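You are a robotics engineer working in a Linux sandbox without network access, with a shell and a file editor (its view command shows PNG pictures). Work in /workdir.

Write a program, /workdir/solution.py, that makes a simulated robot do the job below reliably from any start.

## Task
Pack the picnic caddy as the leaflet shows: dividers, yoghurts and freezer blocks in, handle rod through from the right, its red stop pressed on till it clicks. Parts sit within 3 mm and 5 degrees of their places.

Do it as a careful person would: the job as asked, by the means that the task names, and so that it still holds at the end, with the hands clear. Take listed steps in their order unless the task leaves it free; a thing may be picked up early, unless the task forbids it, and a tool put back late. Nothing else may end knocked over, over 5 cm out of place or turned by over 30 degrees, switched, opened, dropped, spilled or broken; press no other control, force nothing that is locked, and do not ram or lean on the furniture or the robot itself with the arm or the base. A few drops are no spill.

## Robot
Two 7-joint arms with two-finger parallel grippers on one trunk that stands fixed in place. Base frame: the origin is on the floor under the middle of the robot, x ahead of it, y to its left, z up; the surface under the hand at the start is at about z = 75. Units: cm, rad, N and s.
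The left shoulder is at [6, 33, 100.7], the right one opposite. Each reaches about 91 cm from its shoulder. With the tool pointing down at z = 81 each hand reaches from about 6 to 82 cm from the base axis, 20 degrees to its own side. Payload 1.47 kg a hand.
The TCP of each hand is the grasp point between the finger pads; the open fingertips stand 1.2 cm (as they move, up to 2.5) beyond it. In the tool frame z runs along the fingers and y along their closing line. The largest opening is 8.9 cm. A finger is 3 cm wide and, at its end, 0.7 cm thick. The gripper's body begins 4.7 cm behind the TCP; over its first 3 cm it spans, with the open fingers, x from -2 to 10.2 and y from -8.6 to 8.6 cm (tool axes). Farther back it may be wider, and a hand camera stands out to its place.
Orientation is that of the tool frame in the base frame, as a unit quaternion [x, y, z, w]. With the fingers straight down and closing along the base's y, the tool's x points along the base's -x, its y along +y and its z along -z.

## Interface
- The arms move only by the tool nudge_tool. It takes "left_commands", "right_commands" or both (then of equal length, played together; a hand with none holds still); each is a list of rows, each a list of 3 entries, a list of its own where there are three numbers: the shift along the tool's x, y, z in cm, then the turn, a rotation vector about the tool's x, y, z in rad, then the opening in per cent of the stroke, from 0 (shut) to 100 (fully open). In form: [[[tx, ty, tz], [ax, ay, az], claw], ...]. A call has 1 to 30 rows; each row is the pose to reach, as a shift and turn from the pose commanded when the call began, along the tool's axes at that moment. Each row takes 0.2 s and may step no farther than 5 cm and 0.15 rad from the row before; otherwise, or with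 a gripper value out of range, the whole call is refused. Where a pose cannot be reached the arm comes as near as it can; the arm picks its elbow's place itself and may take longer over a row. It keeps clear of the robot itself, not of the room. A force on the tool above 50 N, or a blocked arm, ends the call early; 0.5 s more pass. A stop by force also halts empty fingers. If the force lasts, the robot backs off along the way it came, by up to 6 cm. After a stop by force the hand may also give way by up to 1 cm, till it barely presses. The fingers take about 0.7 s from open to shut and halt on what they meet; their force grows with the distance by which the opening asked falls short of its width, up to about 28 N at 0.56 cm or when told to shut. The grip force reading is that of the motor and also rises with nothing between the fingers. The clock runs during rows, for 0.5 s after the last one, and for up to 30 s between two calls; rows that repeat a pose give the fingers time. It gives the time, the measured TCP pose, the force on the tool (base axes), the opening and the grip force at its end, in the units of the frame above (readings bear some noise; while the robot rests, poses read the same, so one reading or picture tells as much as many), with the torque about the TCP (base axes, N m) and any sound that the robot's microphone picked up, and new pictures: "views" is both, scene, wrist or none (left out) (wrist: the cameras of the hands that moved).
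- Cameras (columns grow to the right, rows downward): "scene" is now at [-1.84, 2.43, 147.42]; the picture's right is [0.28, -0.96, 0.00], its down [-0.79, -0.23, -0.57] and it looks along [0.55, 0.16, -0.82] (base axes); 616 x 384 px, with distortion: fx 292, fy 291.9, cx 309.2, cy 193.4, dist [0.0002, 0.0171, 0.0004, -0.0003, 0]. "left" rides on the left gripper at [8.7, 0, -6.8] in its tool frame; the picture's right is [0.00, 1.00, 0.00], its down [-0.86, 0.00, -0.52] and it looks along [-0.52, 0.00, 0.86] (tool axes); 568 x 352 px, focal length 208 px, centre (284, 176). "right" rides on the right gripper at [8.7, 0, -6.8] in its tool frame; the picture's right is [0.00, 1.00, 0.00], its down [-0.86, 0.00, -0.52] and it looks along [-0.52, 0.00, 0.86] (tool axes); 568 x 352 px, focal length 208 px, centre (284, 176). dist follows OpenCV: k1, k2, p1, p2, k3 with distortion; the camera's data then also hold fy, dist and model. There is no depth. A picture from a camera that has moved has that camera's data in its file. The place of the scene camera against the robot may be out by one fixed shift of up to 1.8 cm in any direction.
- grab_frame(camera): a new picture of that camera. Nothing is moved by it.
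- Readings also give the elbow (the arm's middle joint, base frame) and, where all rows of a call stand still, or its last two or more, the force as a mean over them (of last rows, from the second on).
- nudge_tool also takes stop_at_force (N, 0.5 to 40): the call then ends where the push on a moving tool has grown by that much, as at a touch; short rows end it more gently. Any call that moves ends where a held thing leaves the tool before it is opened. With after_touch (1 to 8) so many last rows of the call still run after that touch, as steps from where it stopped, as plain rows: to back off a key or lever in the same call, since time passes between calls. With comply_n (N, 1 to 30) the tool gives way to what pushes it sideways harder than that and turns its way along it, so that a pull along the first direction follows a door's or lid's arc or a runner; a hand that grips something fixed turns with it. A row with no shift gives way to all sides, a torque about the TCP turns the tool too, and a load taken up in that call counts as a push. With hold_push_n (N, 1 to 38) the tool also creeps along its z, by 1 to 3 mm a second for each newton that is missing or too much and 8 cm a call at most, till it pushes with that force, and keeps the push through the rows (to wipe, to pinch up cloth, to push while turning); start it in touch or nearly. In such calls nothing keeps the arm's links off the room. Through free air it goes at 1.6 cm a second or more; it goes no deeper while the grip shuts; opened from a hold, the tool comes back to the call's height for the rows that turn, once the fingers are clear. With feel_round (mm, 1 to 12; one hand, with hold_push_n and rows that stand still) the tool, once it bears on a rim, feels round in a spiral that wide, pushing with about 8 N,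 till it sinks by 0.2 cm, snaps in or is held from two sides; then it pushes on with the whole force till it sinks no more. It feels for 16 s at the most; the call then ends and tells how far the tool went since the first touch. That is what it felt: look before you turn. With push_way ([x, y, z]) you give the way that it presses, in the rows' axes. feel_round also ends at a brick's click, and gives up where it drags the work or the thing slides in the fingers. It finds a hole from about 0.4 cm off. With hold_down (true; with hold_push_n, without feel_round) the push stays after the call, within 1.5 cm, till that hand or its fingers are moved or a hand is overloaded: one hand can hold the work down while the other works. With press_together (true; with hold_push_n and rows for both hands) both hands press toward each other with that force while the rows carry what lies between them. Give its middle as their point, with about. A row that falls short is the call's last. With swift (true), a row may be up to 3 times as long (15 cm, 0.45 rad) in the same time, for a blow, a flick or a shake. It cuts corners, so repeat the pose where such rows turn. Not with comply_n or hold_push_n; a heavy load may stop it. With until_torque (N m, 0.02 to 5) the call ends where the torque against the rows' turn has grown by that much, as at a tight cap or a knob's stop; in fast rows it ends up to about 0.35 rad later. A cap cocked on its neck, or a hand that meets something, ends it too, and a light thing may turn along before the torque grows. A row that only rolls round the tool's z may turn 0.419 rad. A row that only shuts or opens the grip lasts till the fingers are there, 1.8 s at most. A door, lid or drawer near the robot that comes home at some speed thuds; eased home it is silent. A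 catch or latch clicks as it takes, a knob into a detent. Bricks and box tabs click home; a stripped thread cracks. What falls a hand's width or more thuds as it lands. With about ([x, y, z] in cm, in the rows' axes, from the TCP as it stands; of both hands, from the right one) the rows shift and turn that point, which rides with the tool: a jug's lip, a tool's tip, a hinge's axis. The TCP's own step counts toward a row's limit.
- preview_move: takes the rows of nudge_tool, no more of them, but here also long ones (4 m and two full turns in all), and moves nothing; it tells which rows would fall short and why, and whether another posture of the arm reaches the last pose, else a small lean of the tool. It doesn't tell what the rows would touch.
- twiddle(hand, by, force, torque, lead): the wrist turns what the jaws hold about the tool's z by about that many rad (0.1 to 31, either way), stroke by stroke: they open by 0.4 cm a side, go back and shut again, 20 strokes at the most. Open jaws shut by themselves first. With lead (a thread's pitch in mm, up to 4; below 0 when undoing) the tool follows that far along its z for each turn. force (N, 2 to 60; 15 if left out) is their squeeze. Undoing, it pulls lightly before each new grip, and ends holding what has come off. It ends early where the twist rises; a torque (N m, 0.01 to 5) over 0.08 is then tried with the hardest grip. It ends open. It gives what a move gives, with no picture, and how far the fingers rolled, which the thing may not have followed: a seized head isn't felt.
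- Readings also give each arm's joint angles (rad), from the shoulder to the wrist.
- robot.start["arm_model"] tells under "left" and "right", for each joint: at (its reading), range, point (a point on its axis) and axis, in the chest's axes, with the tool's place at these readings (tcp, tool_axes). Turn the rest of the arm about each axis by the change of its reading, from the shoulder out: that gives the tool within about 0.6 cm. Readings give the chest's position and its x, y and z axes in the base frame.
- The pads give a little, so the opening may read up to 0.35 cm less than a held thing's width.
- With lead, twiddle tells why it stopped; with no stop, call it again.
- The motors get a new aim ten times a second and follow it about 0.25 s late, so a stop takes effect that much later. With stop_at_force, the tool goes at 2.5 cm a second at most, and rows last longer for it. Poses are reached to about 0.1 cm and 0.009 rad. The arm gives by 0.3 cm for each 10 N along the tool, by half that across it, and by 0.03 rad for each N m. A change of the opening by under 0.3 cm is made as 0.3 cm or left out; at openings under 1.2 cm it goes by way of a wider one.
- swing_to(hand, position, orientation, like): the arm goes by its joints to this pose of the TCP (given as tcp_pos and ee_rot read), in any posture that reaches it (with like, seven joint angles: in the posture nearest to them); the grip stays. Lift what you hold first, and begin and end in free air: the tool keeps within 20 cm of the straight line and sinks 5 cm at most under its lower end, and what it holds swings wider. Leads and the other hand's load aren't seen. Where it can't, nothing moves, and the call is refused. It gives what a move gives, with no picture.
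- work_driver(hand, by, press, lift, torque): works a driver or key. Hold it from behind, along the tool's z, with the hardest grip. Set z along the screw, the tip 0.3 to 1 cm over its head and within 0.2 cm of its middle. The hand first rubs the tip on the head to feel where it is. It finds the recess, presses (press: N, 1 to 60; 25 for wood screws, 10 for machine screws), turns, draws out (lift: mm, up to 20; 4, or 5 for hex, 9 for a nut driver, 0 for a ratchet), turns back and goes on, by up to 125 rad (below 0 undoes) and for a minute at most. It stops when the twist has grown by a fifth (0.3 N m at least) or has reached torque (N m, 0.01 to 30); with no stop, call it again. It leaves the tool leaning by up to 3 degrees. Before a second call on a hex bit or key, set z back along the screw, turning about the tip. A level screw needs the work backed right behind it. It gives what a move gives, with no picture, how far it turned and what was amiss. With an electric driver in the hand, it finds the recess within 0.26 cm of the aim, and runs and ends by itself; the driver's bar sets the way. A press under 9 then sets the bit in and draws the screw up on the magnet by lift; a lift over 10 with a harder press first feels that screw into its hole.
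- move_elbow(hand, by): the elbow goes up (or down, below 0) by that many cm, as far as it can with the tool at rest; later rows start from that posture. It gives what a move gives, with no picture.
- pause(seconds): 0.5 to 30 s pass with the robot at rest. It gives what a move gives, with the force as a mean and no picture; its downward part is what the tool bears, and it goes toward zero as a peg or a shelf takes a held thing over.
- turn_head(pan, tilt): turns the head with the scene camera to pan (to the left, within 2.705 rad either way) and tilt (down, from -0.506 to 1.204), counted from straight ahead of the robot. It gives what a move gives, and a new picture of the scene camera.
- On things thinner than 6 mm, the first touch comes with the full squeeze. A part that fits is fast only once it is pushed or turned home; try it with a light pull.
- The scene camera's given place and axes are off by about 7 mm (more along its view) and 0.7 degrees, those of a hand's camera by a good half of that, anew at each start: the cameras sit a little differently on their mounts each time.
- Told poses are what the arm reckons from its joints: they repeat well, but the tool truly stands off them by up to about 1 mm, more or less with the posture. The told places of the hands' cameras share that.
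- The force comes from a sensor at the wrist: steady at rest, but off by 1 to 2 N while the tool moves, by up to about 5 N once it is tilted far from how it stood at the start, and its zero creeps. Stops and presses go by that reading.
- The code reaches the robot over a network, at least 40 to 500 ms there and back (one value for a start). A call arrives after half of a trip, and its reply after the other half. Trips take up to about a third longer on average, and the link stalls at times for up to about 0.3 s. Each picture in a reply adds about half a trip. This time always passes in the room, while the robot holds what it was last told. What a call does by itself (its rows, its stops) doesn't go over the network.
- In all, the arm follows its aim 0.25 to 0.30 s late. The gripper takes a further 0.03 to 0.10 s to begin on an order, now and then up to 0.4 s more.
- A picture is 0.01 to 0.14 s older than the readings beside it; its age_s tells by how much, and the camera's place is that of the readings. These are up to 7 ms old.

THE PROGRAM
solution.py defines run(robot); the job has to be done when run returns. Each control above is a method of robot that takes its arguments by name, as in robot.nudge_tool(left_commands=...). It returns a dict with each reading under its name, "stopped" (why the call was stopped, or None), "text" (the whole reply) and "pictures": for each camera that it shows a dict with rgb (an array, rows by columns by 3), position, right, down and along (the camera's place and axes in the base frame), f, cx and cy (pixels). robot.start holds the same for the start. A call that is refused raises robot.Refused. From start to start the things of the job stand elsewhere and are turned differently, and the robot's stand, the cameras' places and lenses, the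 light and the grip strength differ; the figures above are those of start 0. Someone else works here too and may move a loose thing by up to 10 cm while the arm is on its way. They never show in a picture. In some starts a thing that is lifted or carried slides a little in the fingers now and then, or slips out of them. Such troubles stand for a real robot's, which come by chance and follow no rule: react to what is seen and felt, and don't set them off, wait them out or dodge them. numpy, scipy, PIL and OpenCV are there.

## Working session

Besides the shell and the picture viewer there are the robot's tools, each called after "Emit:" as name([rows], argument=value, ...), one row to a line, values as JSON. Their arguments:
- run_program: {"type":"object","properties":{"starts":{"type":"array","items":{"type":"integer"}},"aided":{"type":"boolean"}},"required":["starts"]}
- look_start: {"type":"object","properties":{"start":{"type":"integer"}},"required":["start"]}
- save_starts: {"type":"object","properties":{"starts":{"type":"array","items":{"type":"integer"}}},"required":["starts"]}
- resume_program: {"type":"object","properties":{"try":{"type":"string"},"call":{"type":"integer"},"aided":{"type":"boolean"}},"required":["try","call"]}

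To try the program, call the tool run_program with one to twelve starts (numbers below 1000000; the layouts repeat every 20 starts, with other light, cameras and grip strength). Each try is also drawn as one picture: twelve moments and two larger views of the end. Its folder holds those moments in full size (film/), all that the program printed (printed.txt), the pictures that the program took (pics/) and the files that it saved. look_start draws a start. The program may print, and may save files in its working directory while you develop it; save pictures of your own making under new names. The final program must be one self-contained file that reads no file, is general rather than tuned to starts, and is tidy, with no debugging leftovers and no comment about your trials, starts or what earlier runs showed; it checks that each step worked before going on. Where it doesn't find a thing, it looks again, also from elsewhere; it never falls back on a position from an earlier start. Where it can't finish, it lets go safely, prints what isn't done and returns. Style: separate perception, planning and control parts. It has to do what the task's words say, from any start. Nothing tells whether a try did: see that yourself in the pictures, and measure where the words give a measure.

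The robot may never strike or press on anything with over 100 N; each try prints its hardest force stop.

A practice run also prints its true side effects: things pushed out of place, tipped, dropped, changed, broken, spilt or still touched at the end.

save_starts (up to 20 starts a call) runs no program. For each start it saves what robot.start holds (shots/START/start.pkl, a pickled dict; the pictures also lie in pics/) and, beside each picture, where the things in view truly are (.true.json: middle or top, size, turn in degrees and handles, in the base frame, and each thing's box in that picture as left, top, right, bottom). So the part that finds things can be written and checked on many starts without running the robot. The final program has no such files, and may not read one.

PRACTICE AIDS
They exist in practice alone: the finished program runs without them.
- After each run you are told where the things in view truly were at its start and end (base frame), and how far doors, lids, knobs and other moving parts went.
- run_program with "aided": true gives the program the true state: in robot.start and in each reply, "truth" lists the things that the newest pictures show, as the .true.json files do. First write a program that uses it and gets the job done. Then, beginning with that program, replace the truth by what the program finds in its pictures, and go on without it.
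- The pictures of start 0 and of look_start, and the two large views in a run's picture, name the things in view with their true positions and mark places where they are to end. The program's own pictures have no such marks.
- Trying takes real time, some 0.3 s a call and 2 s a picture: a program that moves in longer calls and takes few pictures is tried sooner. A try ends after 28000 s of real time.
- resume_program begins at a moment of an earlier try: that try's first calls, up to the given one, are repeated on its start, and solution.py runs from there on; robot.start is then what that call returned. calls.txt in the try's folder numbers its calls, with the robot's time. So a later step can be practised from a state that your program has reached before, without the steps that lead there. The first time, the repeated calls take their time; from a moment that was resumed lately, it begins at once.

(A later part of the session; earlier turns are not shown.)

View /workdir/m1.png

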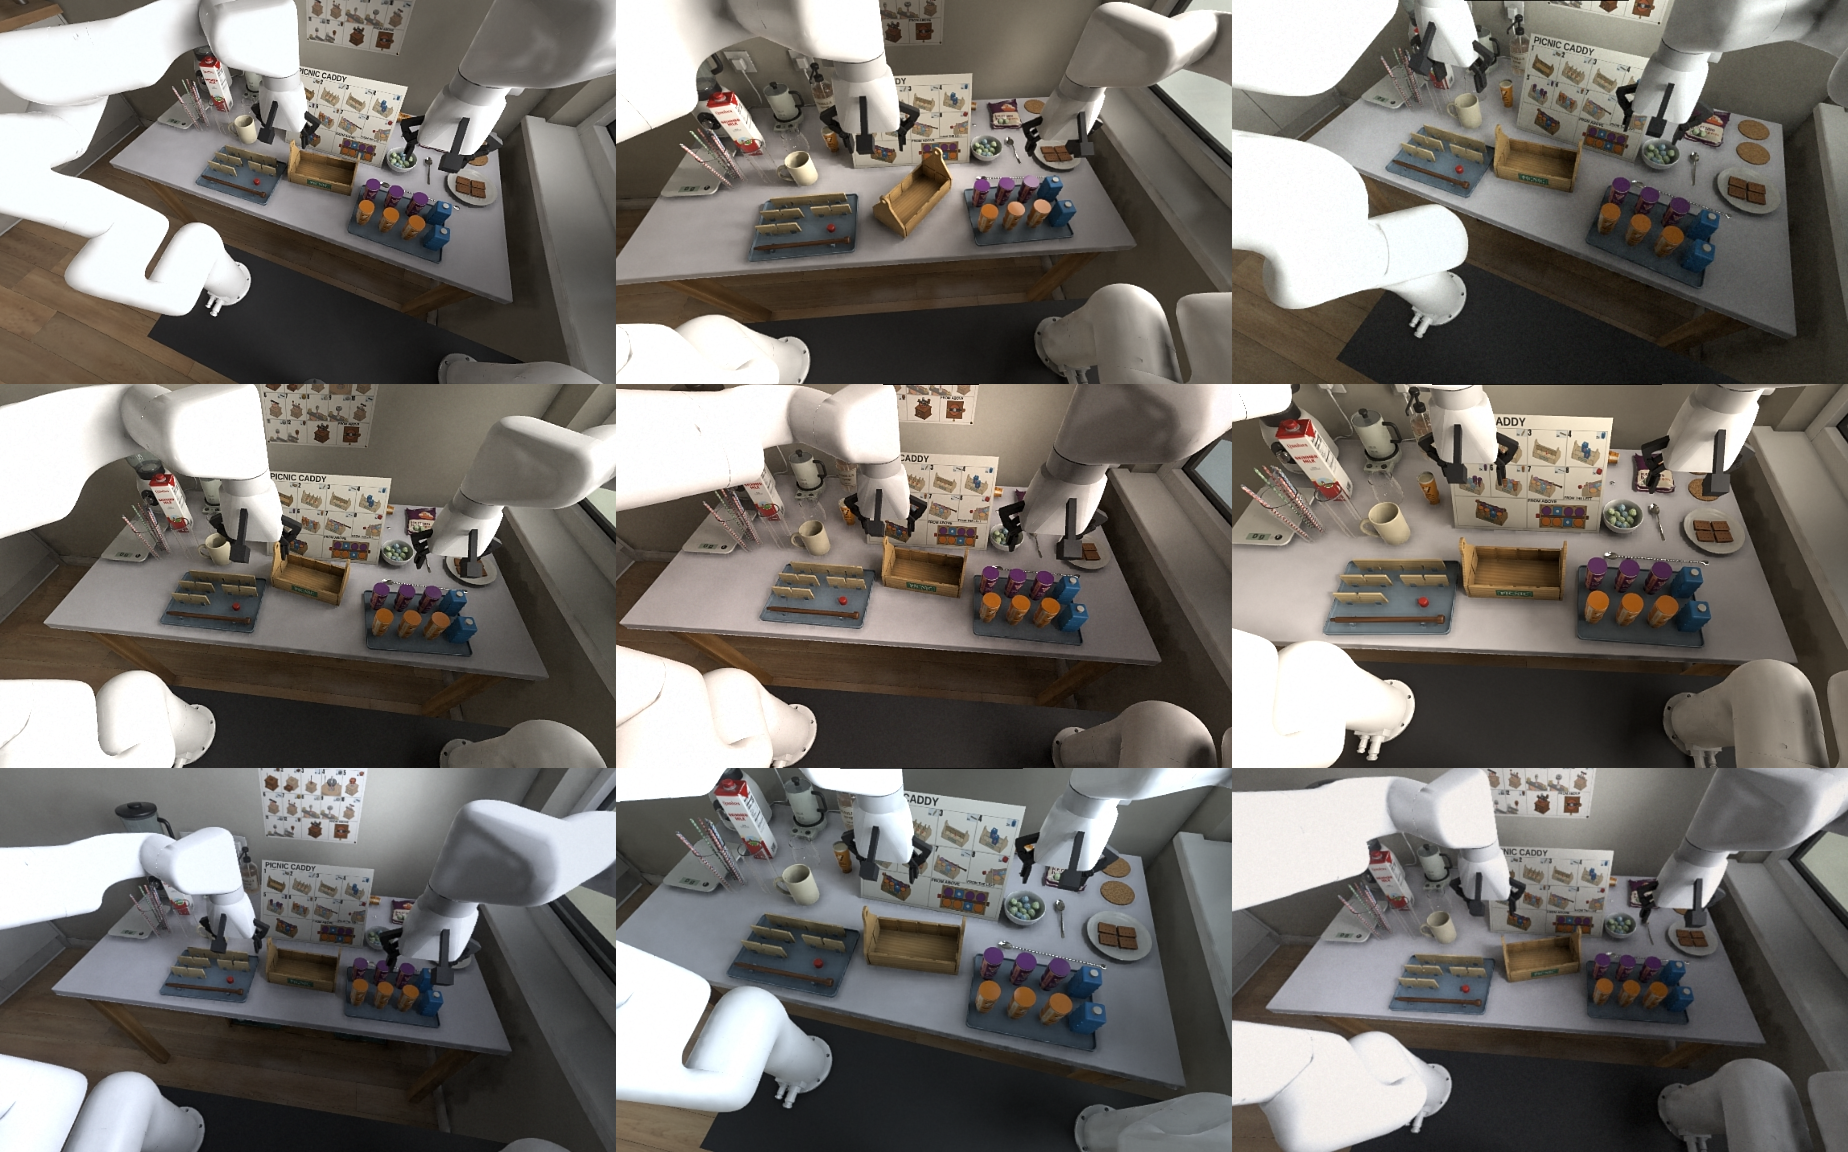

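```bash
cd /workdir; grep -h -A0 -o '{"name": "caddy[^}]*}' shots/*/pics/*.true.json | sort | uniq | head; grep -h -o '"name": "[^"]*"' shots/*/pics/*.true.json | sort | uniq -c; python3 -c "
from PIL import Image
W=Image.new('RGB',(568*3,352*3))
for i,(s,c) in enumerate([(1,'left'),(5,'left'),(6,'left'),(8,'left'),(10,'left'),(13,'left'),(14,'left'),(16,'left'),(17,'left')]):
    W.paste(Image.open(f'shots/{s}/pics/000_{c}.png').rotate(180),(568*(i%3),352*(i//3)))
W.save('m0.png')
"
```

```text
--
{"name": "caddy leaflet", "centre": [65.5, 5.5, 88.3], "size": [42.0, 19.3, 26.5], "yaw": -90.0, "tilt": 0, "foot_top_z": [75.0, 101.5], "box": [218, 29, 381, 149]}
{"name": "caddy leaflet", "centre": [65.5, 5.5, 88.3], "size": [42.0, 19.3, 26.5], "yaw": -90.0, "tilt": 0, "foot_top_z": [75.0, 101.5], "box": [313, 175, 568, 338]}
{"name": "caddy leaflet", "centre": [65.5, 5.5, 88.3], "size": [42.0, 19.3, 26.5], "yaw": -90.0, "tilt": 0, "foot_top_z": [75.0, 101.5], "box": [74, 167, 378, 351]}
    120 "name": "blue freezer block"
      6 "name": "blue ice cream ball"
      3 "name": "caddy leaflet"
     60 "name": "handle rod"
      6 "name": "left caddy tray"
     60 "name": "long divider"
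     60 "name": "red end stop"
     45 "name": "right caddy tray"
    180 "name": "sealed grape yoghurt"
    180 "name": "sealed orange yoghurt"
    180 "name": "short divider"
     60 "name": "wooden picnic caddy"
```

View /workdir/m0.png

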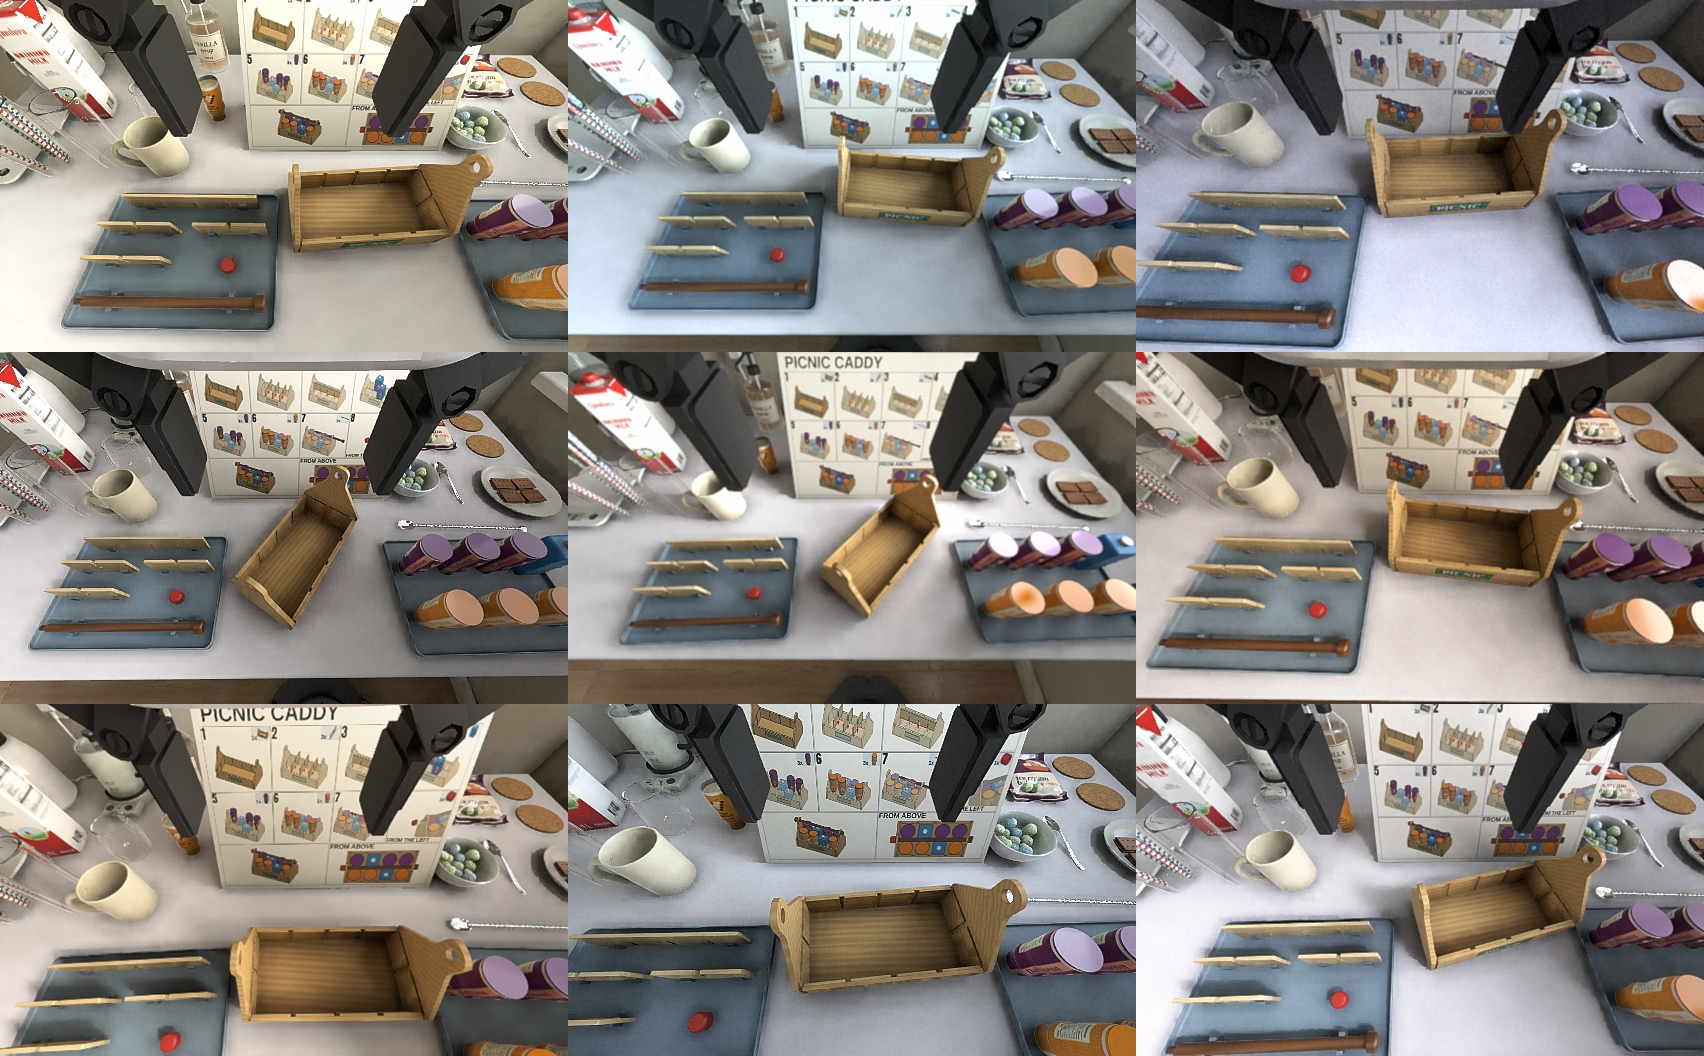

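```bash
mkdir -p /workdir/dev; cd /workdir; cat > dev/lib0.py <<'E'
import numpy as np, cv2, pickle, json
from scipy.spatial.transform import Rotation as Rot
np.set_printoptions(precision=3, suppress=True, linewidth=200)
def unit(v): v=np.asarray(v,float); return v/np.linalg.norm(v)
def Rz(a): return Rot.from_rotvec([0,0,a]).as_matrix()
DOWN=np.diag([-1.,1,-1])
def down(yaw=0,pitch=0):
    return Rz(yaw)@Rot.from_rotvec([0,-pitch,0]).as_matrix()@DOWN
CAMP=np.array([8.7,0,-6.8])
class Bot:
    def __init__(s,robot):
        s.r=robot; s.last=robot.start; s.cmd={}; s.claw={}; s.n=0
        for h in('left','right'):
            s.cmd[h]=s.pose(h); s.claw[h]=min(100,s.last[h+'_opening']/8.88*100)
    def pose(s,h):
        return np.array(s.last[h+'_tcp_pos'],float),Rot.from_quat(s.last[h+'_ee_rot']).as_matrix()
    def rows(s,h,way,step=4.5,turn=0.14):
        p0,R0=s.cmd[h]; p,R=p0,R0; out=[]
        for q,Q,c in way:
            rv=Rot.from_matrix(R.T@Q).as_rotvec()
            n=max(1,int(np.ceil(max(np.linalg.norm(q-p)/step,np.linalg.norm(rv)/turn))))
            for i in range(1,n+1):
                out.append((p+(q-p)*i/n,R@Rot.from_rotvec(rv*i/n).as_matrix(),c))
            p,R=q,Q
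        return out
    def go(s,h,p,R=None,claw=None,step=4.5,views='none',**kw):
        R=s.cmd[h][1] if R is None else R
        claw=s.claw[h] if claw is None else claw
        pts=s.rows(h,[(np.array(p,float),R,claw)],step)
        while pts:
            part,pts=pts[:30],pts[30:]
            p0,R0=s.cmd[h]
            rows=[[(R0.T@(q-p0)).tolist(),Rot.from_matrix(R0.T@Q).as_rotvec().tolist(),float(c)] for q,Q,c in part]
            s.last=s.r.nudge_tool(**{h+'_commands':rows},views=views if not pts else 'none',**kw)
            s.claw[h]=claw
            if s.last['stopped']:
                print('STOP',s.last['stopped']); s.cmd[h]=s.pose(h); break
            s.cmd[h]=part[-1][:2]
        e=s.pose(h)[0]-p
        if np.linalg.norm(e)>0.3: print('short',h,p,e,s.last['text'][:0])
        return s.last
    def snap(s,cam,name):
        r=s.r.grab_frame(camera=cam)
        pickle.dump(r,open(name+'.pkl','wb'))
        cv2.imwrite(name+'.png',r['pictures'][cam]['rgb'][...,::-1])
        return r
    def view(s,h,campos,R,name):
        s.go(h,np.array(campos,float)-R@CAMP,R)
        return s.snap(h,name)
E
cat dev/lib0.py > solution.py; cat >> solution.py <<'E'
def run(robot):
    b=Bot(robot)
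    T=robot.start['truth']
    print(json.dumps(T)[:600])
    T=T['things'] if isinstance(T,dict) and 'things' in T else T
    # start 14 exploration
    b.go('right',[35,-40,110])
    print(b.last['text'])
    for i,(p,pit) in enumerate([([45,5.5,108],0.45),([50,16,106],0.45),([50,5.5,106],0.45),([50,-5,106],0.45),([47,16,100],0.35),([47,-5,100],0.35)]):
        b.view('left',p,down(0,pit),f'leaf{i}')
    b.view('left',[30,7,112],down(0,0),'c0')
    b.view('left',[33,7,105],down(0,0),'c1')
    b.view('left',[40,7,108],down(0,-0.5),'c2')
    b.view('left',[24,37,100],down(0,0),'t0')
    b.view('left',[22,30,92],down(0,0),'t1')
    b.view('left',[22,44,92],down(0,0),'t2')
    b.view('left',[16,30,88],down(0,0.3),'t3')
    b.view('left',[16,44,88],down(0,0.3),'t4')
    print(b.last['text'])
E
```

```text
(no output)
```

Emit:
run_program(starts=[14], aided=true)

```text
start 14: the program ran to its end; ended at 30 s after 29 calls; force stops 0; side effects: none; picture: runs/002_start14/film.png
truly, at the start (base frame, cm): wooden picnic caddy middle [39.8, 7.1, 82.8], turned -90.0 degrees; short divider middle [35.8, 44.9, 77.8], turned -87.0 degrees; short divider middle [36.4, 30.1, 77.8], turned -87.0 degrees; short divider middle [30.8, 44.7, 77.8], turned -87.0 degrees; long divider middle [40.9, 37.7, 77.8], turned -87.0 degrees; handle rod middle [25.7, 37.1, 77.0], turned -72.0 degrees; sealed grape yoghurt middle [38.2, -12.7, 80.3], turned -92.0 degrees; sealed grape yoghurt middle [38.0, -20.3, 80.3], turned -92.0 degrees; sealed grape yoghurt middle [37.7, -27.9, 80.3], turned -92.0 degrees; blue freezer block middle [37.5, -35.5, 80.2], turned -92.0 degrees; sealed orange yoghurt middle [29.0, -12.4, 80.3], turned -92.0 degrees; sealed orange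 yoghurt middle [28.8, -20.0, 80.3], turned -92.0 degrees; sealed orange yoghurt middle [28.5, -27.6, 80.3], turned -92.0 degrees; blue freezer block middle [28.3, -35.2, 80.2], turned -92.0 degrees; red end stop middle [31.1, 29.9, 76.3], turned -87.0 degrees; caddy leaflet middle [65.5, 5.5, 88.3], turned -90.0 degrees
truly, at the end (base frame, cm): wooden picnic caddy middle [39.8, 7.1, 82.8], turned -90.0 degrees; short divider middle [35.8, 44.9, 77.8], turned -87.0 degrees; short divider middle [36.4, 30.1, 77.8], turned -87.0 degrees; short divider middle [30.8, 44.7, 77.8], turned -87.0 degrees; long divider middle [40.9, 37.7, 77.8], turned -87.0 degrees; handle rod middle [25.7, 37.1, 77.0], turned -72.0 degrees; sealed grape yoghurt middle [38.2, -12.7, 80.3], turned -92.0 degrees; sealed grape yoghurt middle [38.0, -20.3, 80.3], turned -92.0 degrees; sealed grape yoghurt middle [37.7, -27.9, 80.3], turned -92.0 degrees; blue freezer block middle [37.5, -35.5, 80.2], turned -92.0 degrees; sealed orange yoghurt middle [29.0, -12.4, 80.3], turned -92.0 degrees; sealed orange yoghurt middle [28.8, -20.0, 80.3], turned -92.0 degrees; sealed orange yoghurt middle [28.5, -27.6, 80.3], turned -92.0 degrees; blue freezer block middle [28.3, -35.2, 80.2], turned -92.0 degrees; red end stop middle [31.1, 29.9, 76.3], turned -87.0 degrees; left caddy tray middle [32.9, 37.4, 75.9], turned -87.0 degrees
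[{"name": "wooden picnic caddy", "centre": [39.8, 7.1, 82.8], "size": [24.3, 12.5, 15.7], "yaw": -90.0, "tilt": 0, "foot_top_z": [75.0, 90.7]}, {"name": "short divider", "centre": [35.8, 44.9, 77.8], "size": [11.4, 0.5, 4.8], "yaw": -87.0, "tilt": 0, "foot_top_z": [75.4, 80.2]}, {"name": "short divider", "centre": [36.4, 30.1, 77.8], "size": [11.4, 0.5, 4.8], "yaw": -87.0, "tilt": 0, "foot_top_z": [75.4, 80.2]}, {"name": "short divider", "centre": [30.8, 44.7, 77.8], "size": [11.4, 0.5, 4.8], "yaw": -87.0, "tilt": 0, "foot_top_z": [75.4, 80.2]}, {"name": "long divider", "centre": [40.9, 37.7, 
clock: 2.2
left_tcp_pos: [44.18, 13.75, 105.87]
left_ee_rot: [0.0, 1.0, 0.0, 0.0]
left_wrist_force: [0.3, 0.1, -0.2]
left_torque: [-0.02, 0.04, 0.0]
left_opening: 8.89
left_grip_force: 0.1
left_joint angles: [1.25, -0.236, -0.696, 1.963, -0.154, 1.363, -2.543]
left_elbow: [8.3, 36.8, 130.08]
right_tcp_pos: [35.08, -39.92, 110.01]
right_ee_rot: [0.001, 1.0, 0.0, 0.0]
right_wrist_force: [0.0, 0.2, -0.1]
right_torque: [-0.03, 0.0, 0.0]
right_opening: 8.89
right_grip_force: 0.0
right_joint angles: [1.089, -1.005, -0.702, 2.14, -0.599, 1.827, -2.646]
right_elbow: [-1.4, -54.61, 119.79]
right joints allow a turn about the tool's z of: [6.283, -1.222]
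chest position: [-0.0, -0.0, 100.71]
chest axes: [[1.0, 0.0, 0.0], [0.0, 1.0, 0.0], [0.0, 0.0, 1.0]]
head pan, tilt: [0.049, 1.037]
short left [26.321 30.    84.075] [0.929 2.98  0.235] 
short left [26.321 44.    84.075] [0.919 3.04  0.215] 
clock: 29.4
left_tcp_pos: [27.24, 47.04, 84.29]
left_ee_rot: [0.001, 0.993, -0.001, 0.117]
left_wrist_force: [0.1, 0.0, 0.0]
left_torque: [-0.02, 0.02, 0.0]
left_opening: 8.89
left_grip_force: 0.1
left_joint angles: [0.346, -1.71, -1.267, 2.985, -1.335, 1.525, -2.953]
left_elbow: [-19.8, 47.61, 98.2]
right_tcp_pos: [35.08, -39.91, 110.01]
right_ee_rot: [0.001, 1.0, 0.0, 0.0]
right_wrist_force: [-0.1, 0.2, 0.0]
right_torque: [-0.04, -0.01, 0.01]
right_opening: 8.89
right_grip_force: 0.1
right_joint angles: [1.089, -1.004, -0.702, 2.14, -0.597, 1.827, -2.648]
right_elbow: [-1.51, -54.6, 119.8]
left joints allow a turn about the tool's z of: [0.175, -6.283]
chest position: [-0.0, -0.0, 100.71]
chest axes: [[1.0, 0.0001, 0.0], [-0.0001, 1.0, 0.0], [0.0, 0.0, 1.0]]
head pan, tilt: [0.049, 1.037]
```

```bash
cd /workdir; ls runs/002_start14 runs/002_start14/*/ | head -80; cat > dev/mont.py <<'E'
import sys
from PIL import Image
# usage: mont.py out cols scale rot files...
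out,cols,sc,rot=sys.argv[1],int(sys.argv[2]),float(sys.argv[3]),int(sys.argv[4]); fs=sys.argv[5:]
ims=[Image.open(f).convert('RGB') for f in fs]
ims=[i.rotate(rot) if i.size==(568,352) else i for i in ims]
w=int(max(i.size[0] for i in ims)*sc);h=int(max(i.size[1] for i in ims)*sc)
W=Image.new('RGB',(w*cols,h*((len(ims)+cols-1)//cols)))
for k,i in enumerate(ims): W.paste(i.resize((int(i.size[0]*sc),int(i.size[1]*sc)),Image.BICUBIC),(w*(k%cols),h*(k//cols)))
W.save(out)
E
cd runs/002_start14; python3 ../../dev/mont.py ../../m0.png 2 1.6 180 leaf?.png
```

```text
runs/002_start14:
c0.pkl
c0.png
c1.pkl
c1.png
c2.pkl
c2.png
calls.txt
film
film.png
leaf0.pkl
leaf0.png
leaf1.pkl
leaf1.png
leaf2.pkl
leaf2.png
leaf3.pkl
leaf3.png
leaf4.pkl
leaf4.png
leaf5.pkl
leaf5.png
pics
printed.txt
solution.py
t0.pkl
t0.png
t1.pkl
t1.png
t2.pkl
t2.png
t3.pkl
t3.png
t4.pkl
t4.png

runs/002_start14/film/:
00_0s.png
01_5s.png
02_5s.png
03_11s.png
04_11s.png
05_17s.png
06_17s.png
07_22s.png
08_22s.png
09_28s.png
10_28s.png
11_30s.png

runs/002_start14/pics/:
000_left.json
000_left.png
000_right.json
000_right.png
000_scene.json
000_scene.png
003_left.json
003_left.png
006_left.json
006_left.png
008_left.json
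008_left.png
010_left.json
010_left.png
013_left.json
013_left.png
015_left.json
015_left.png
018_left.json
018_left.png
020_left.json
020_left.png
022_left.json
022_left.png
025_left.json
025_left.png
027_left.json
027_left.png
029_left.json
```

View /workdir/m0.png

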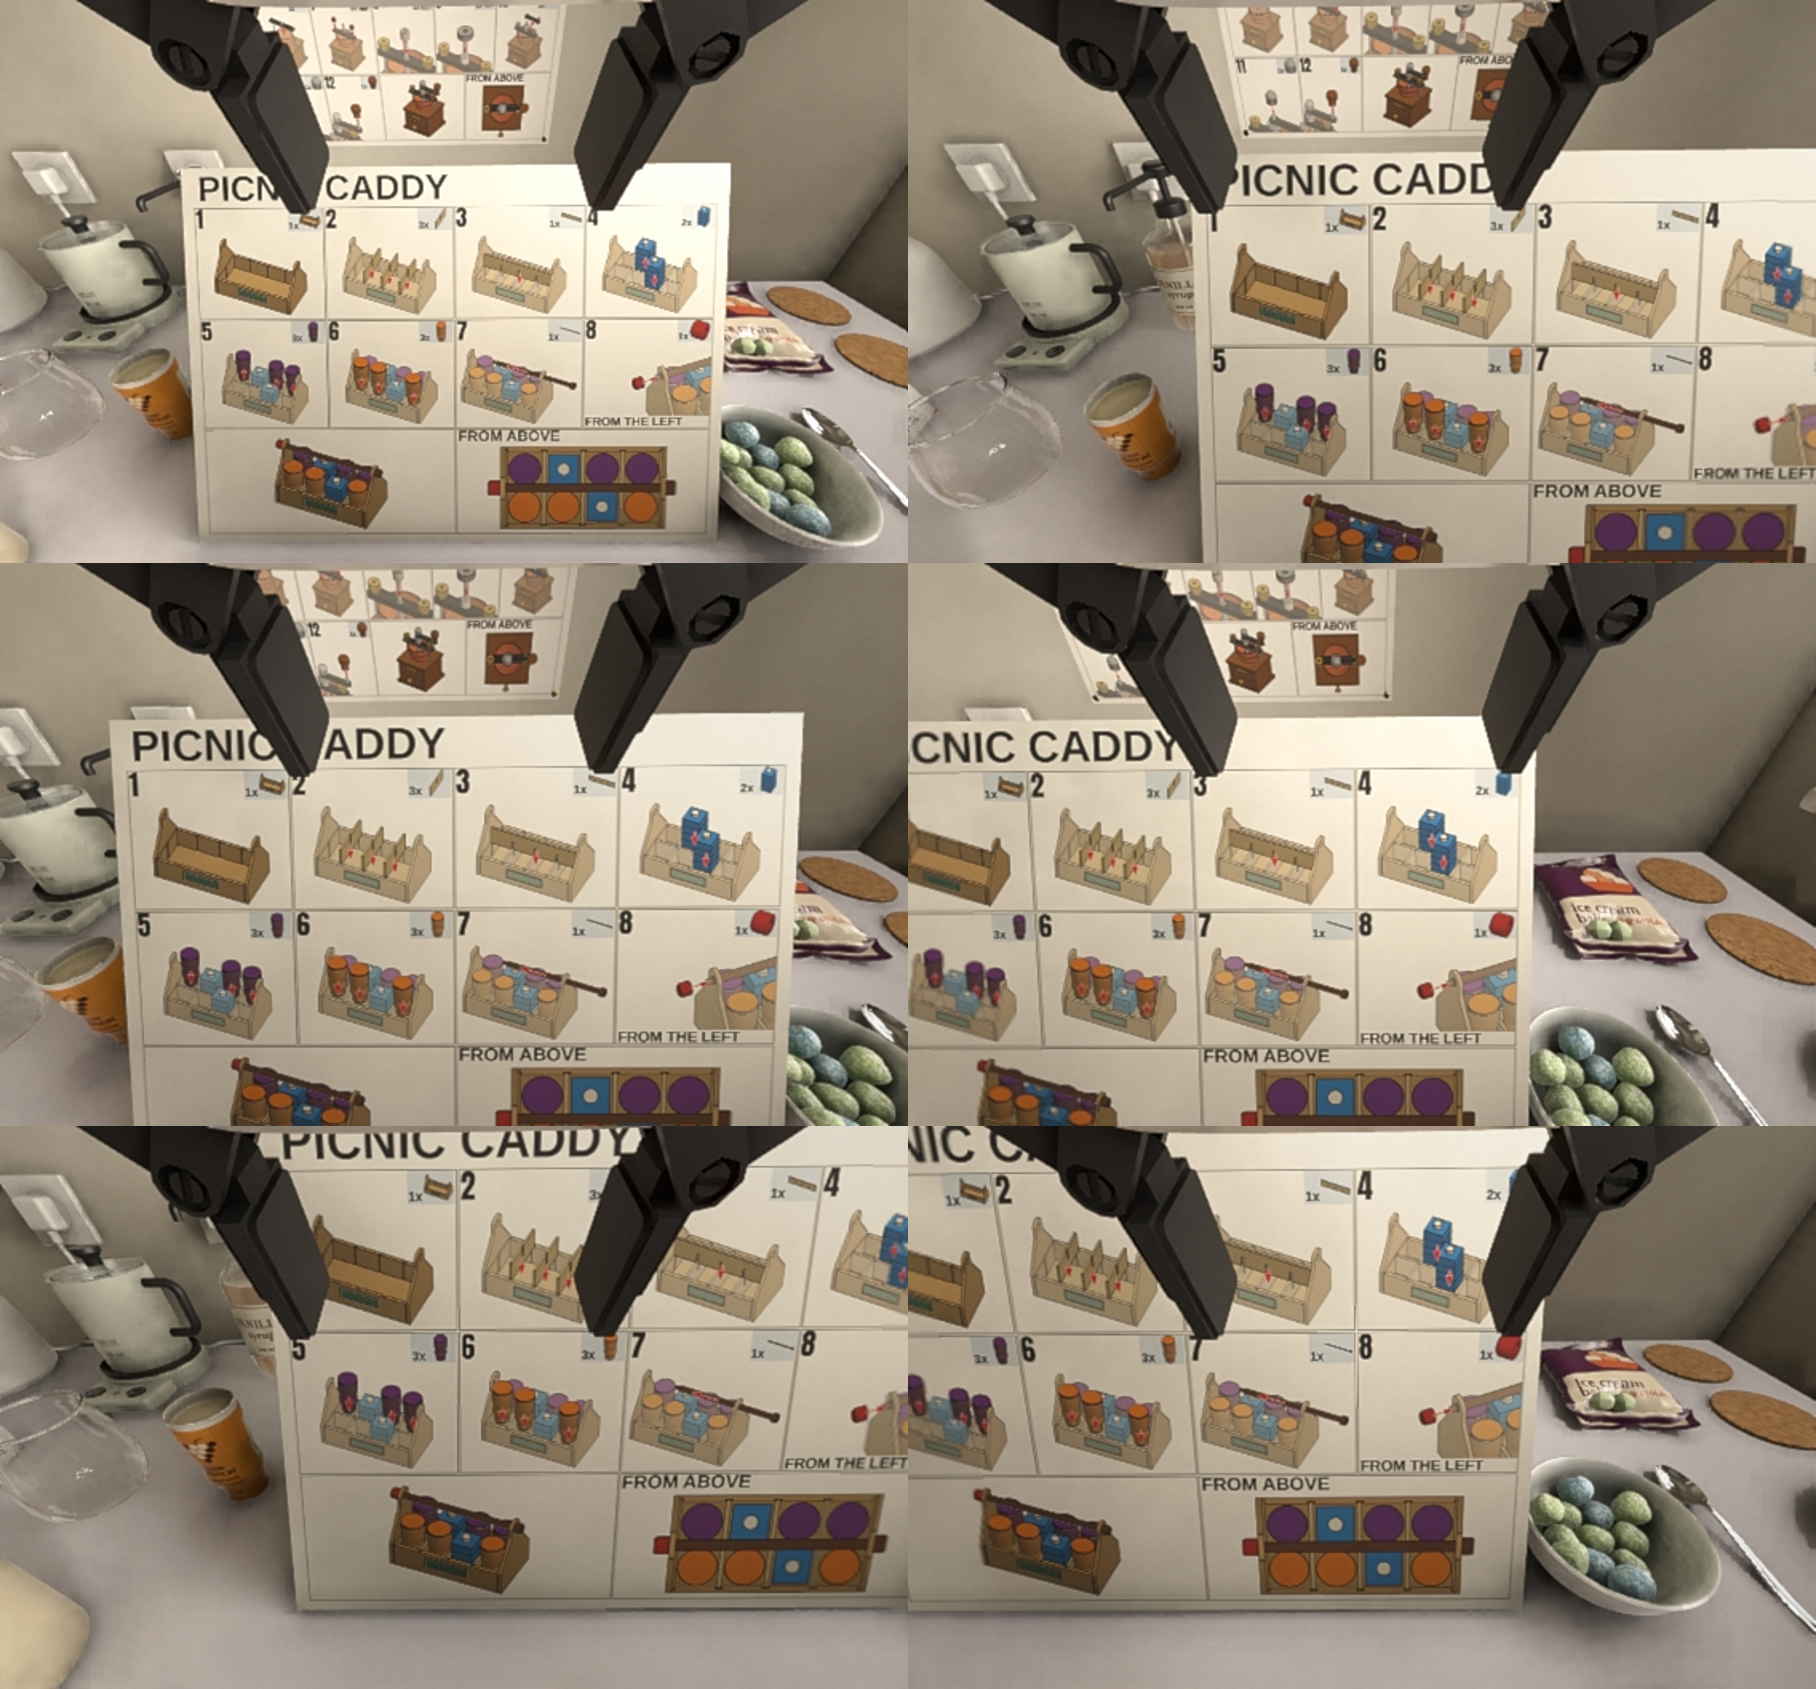

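```bash
cd /workdir/runs/002_start14; python3 ../../dev/mont.py ../../m0.png 2 1.7 180 c1.png c2.png t1.png t2.png t3.png t4.png
```

```text
(no output)
```

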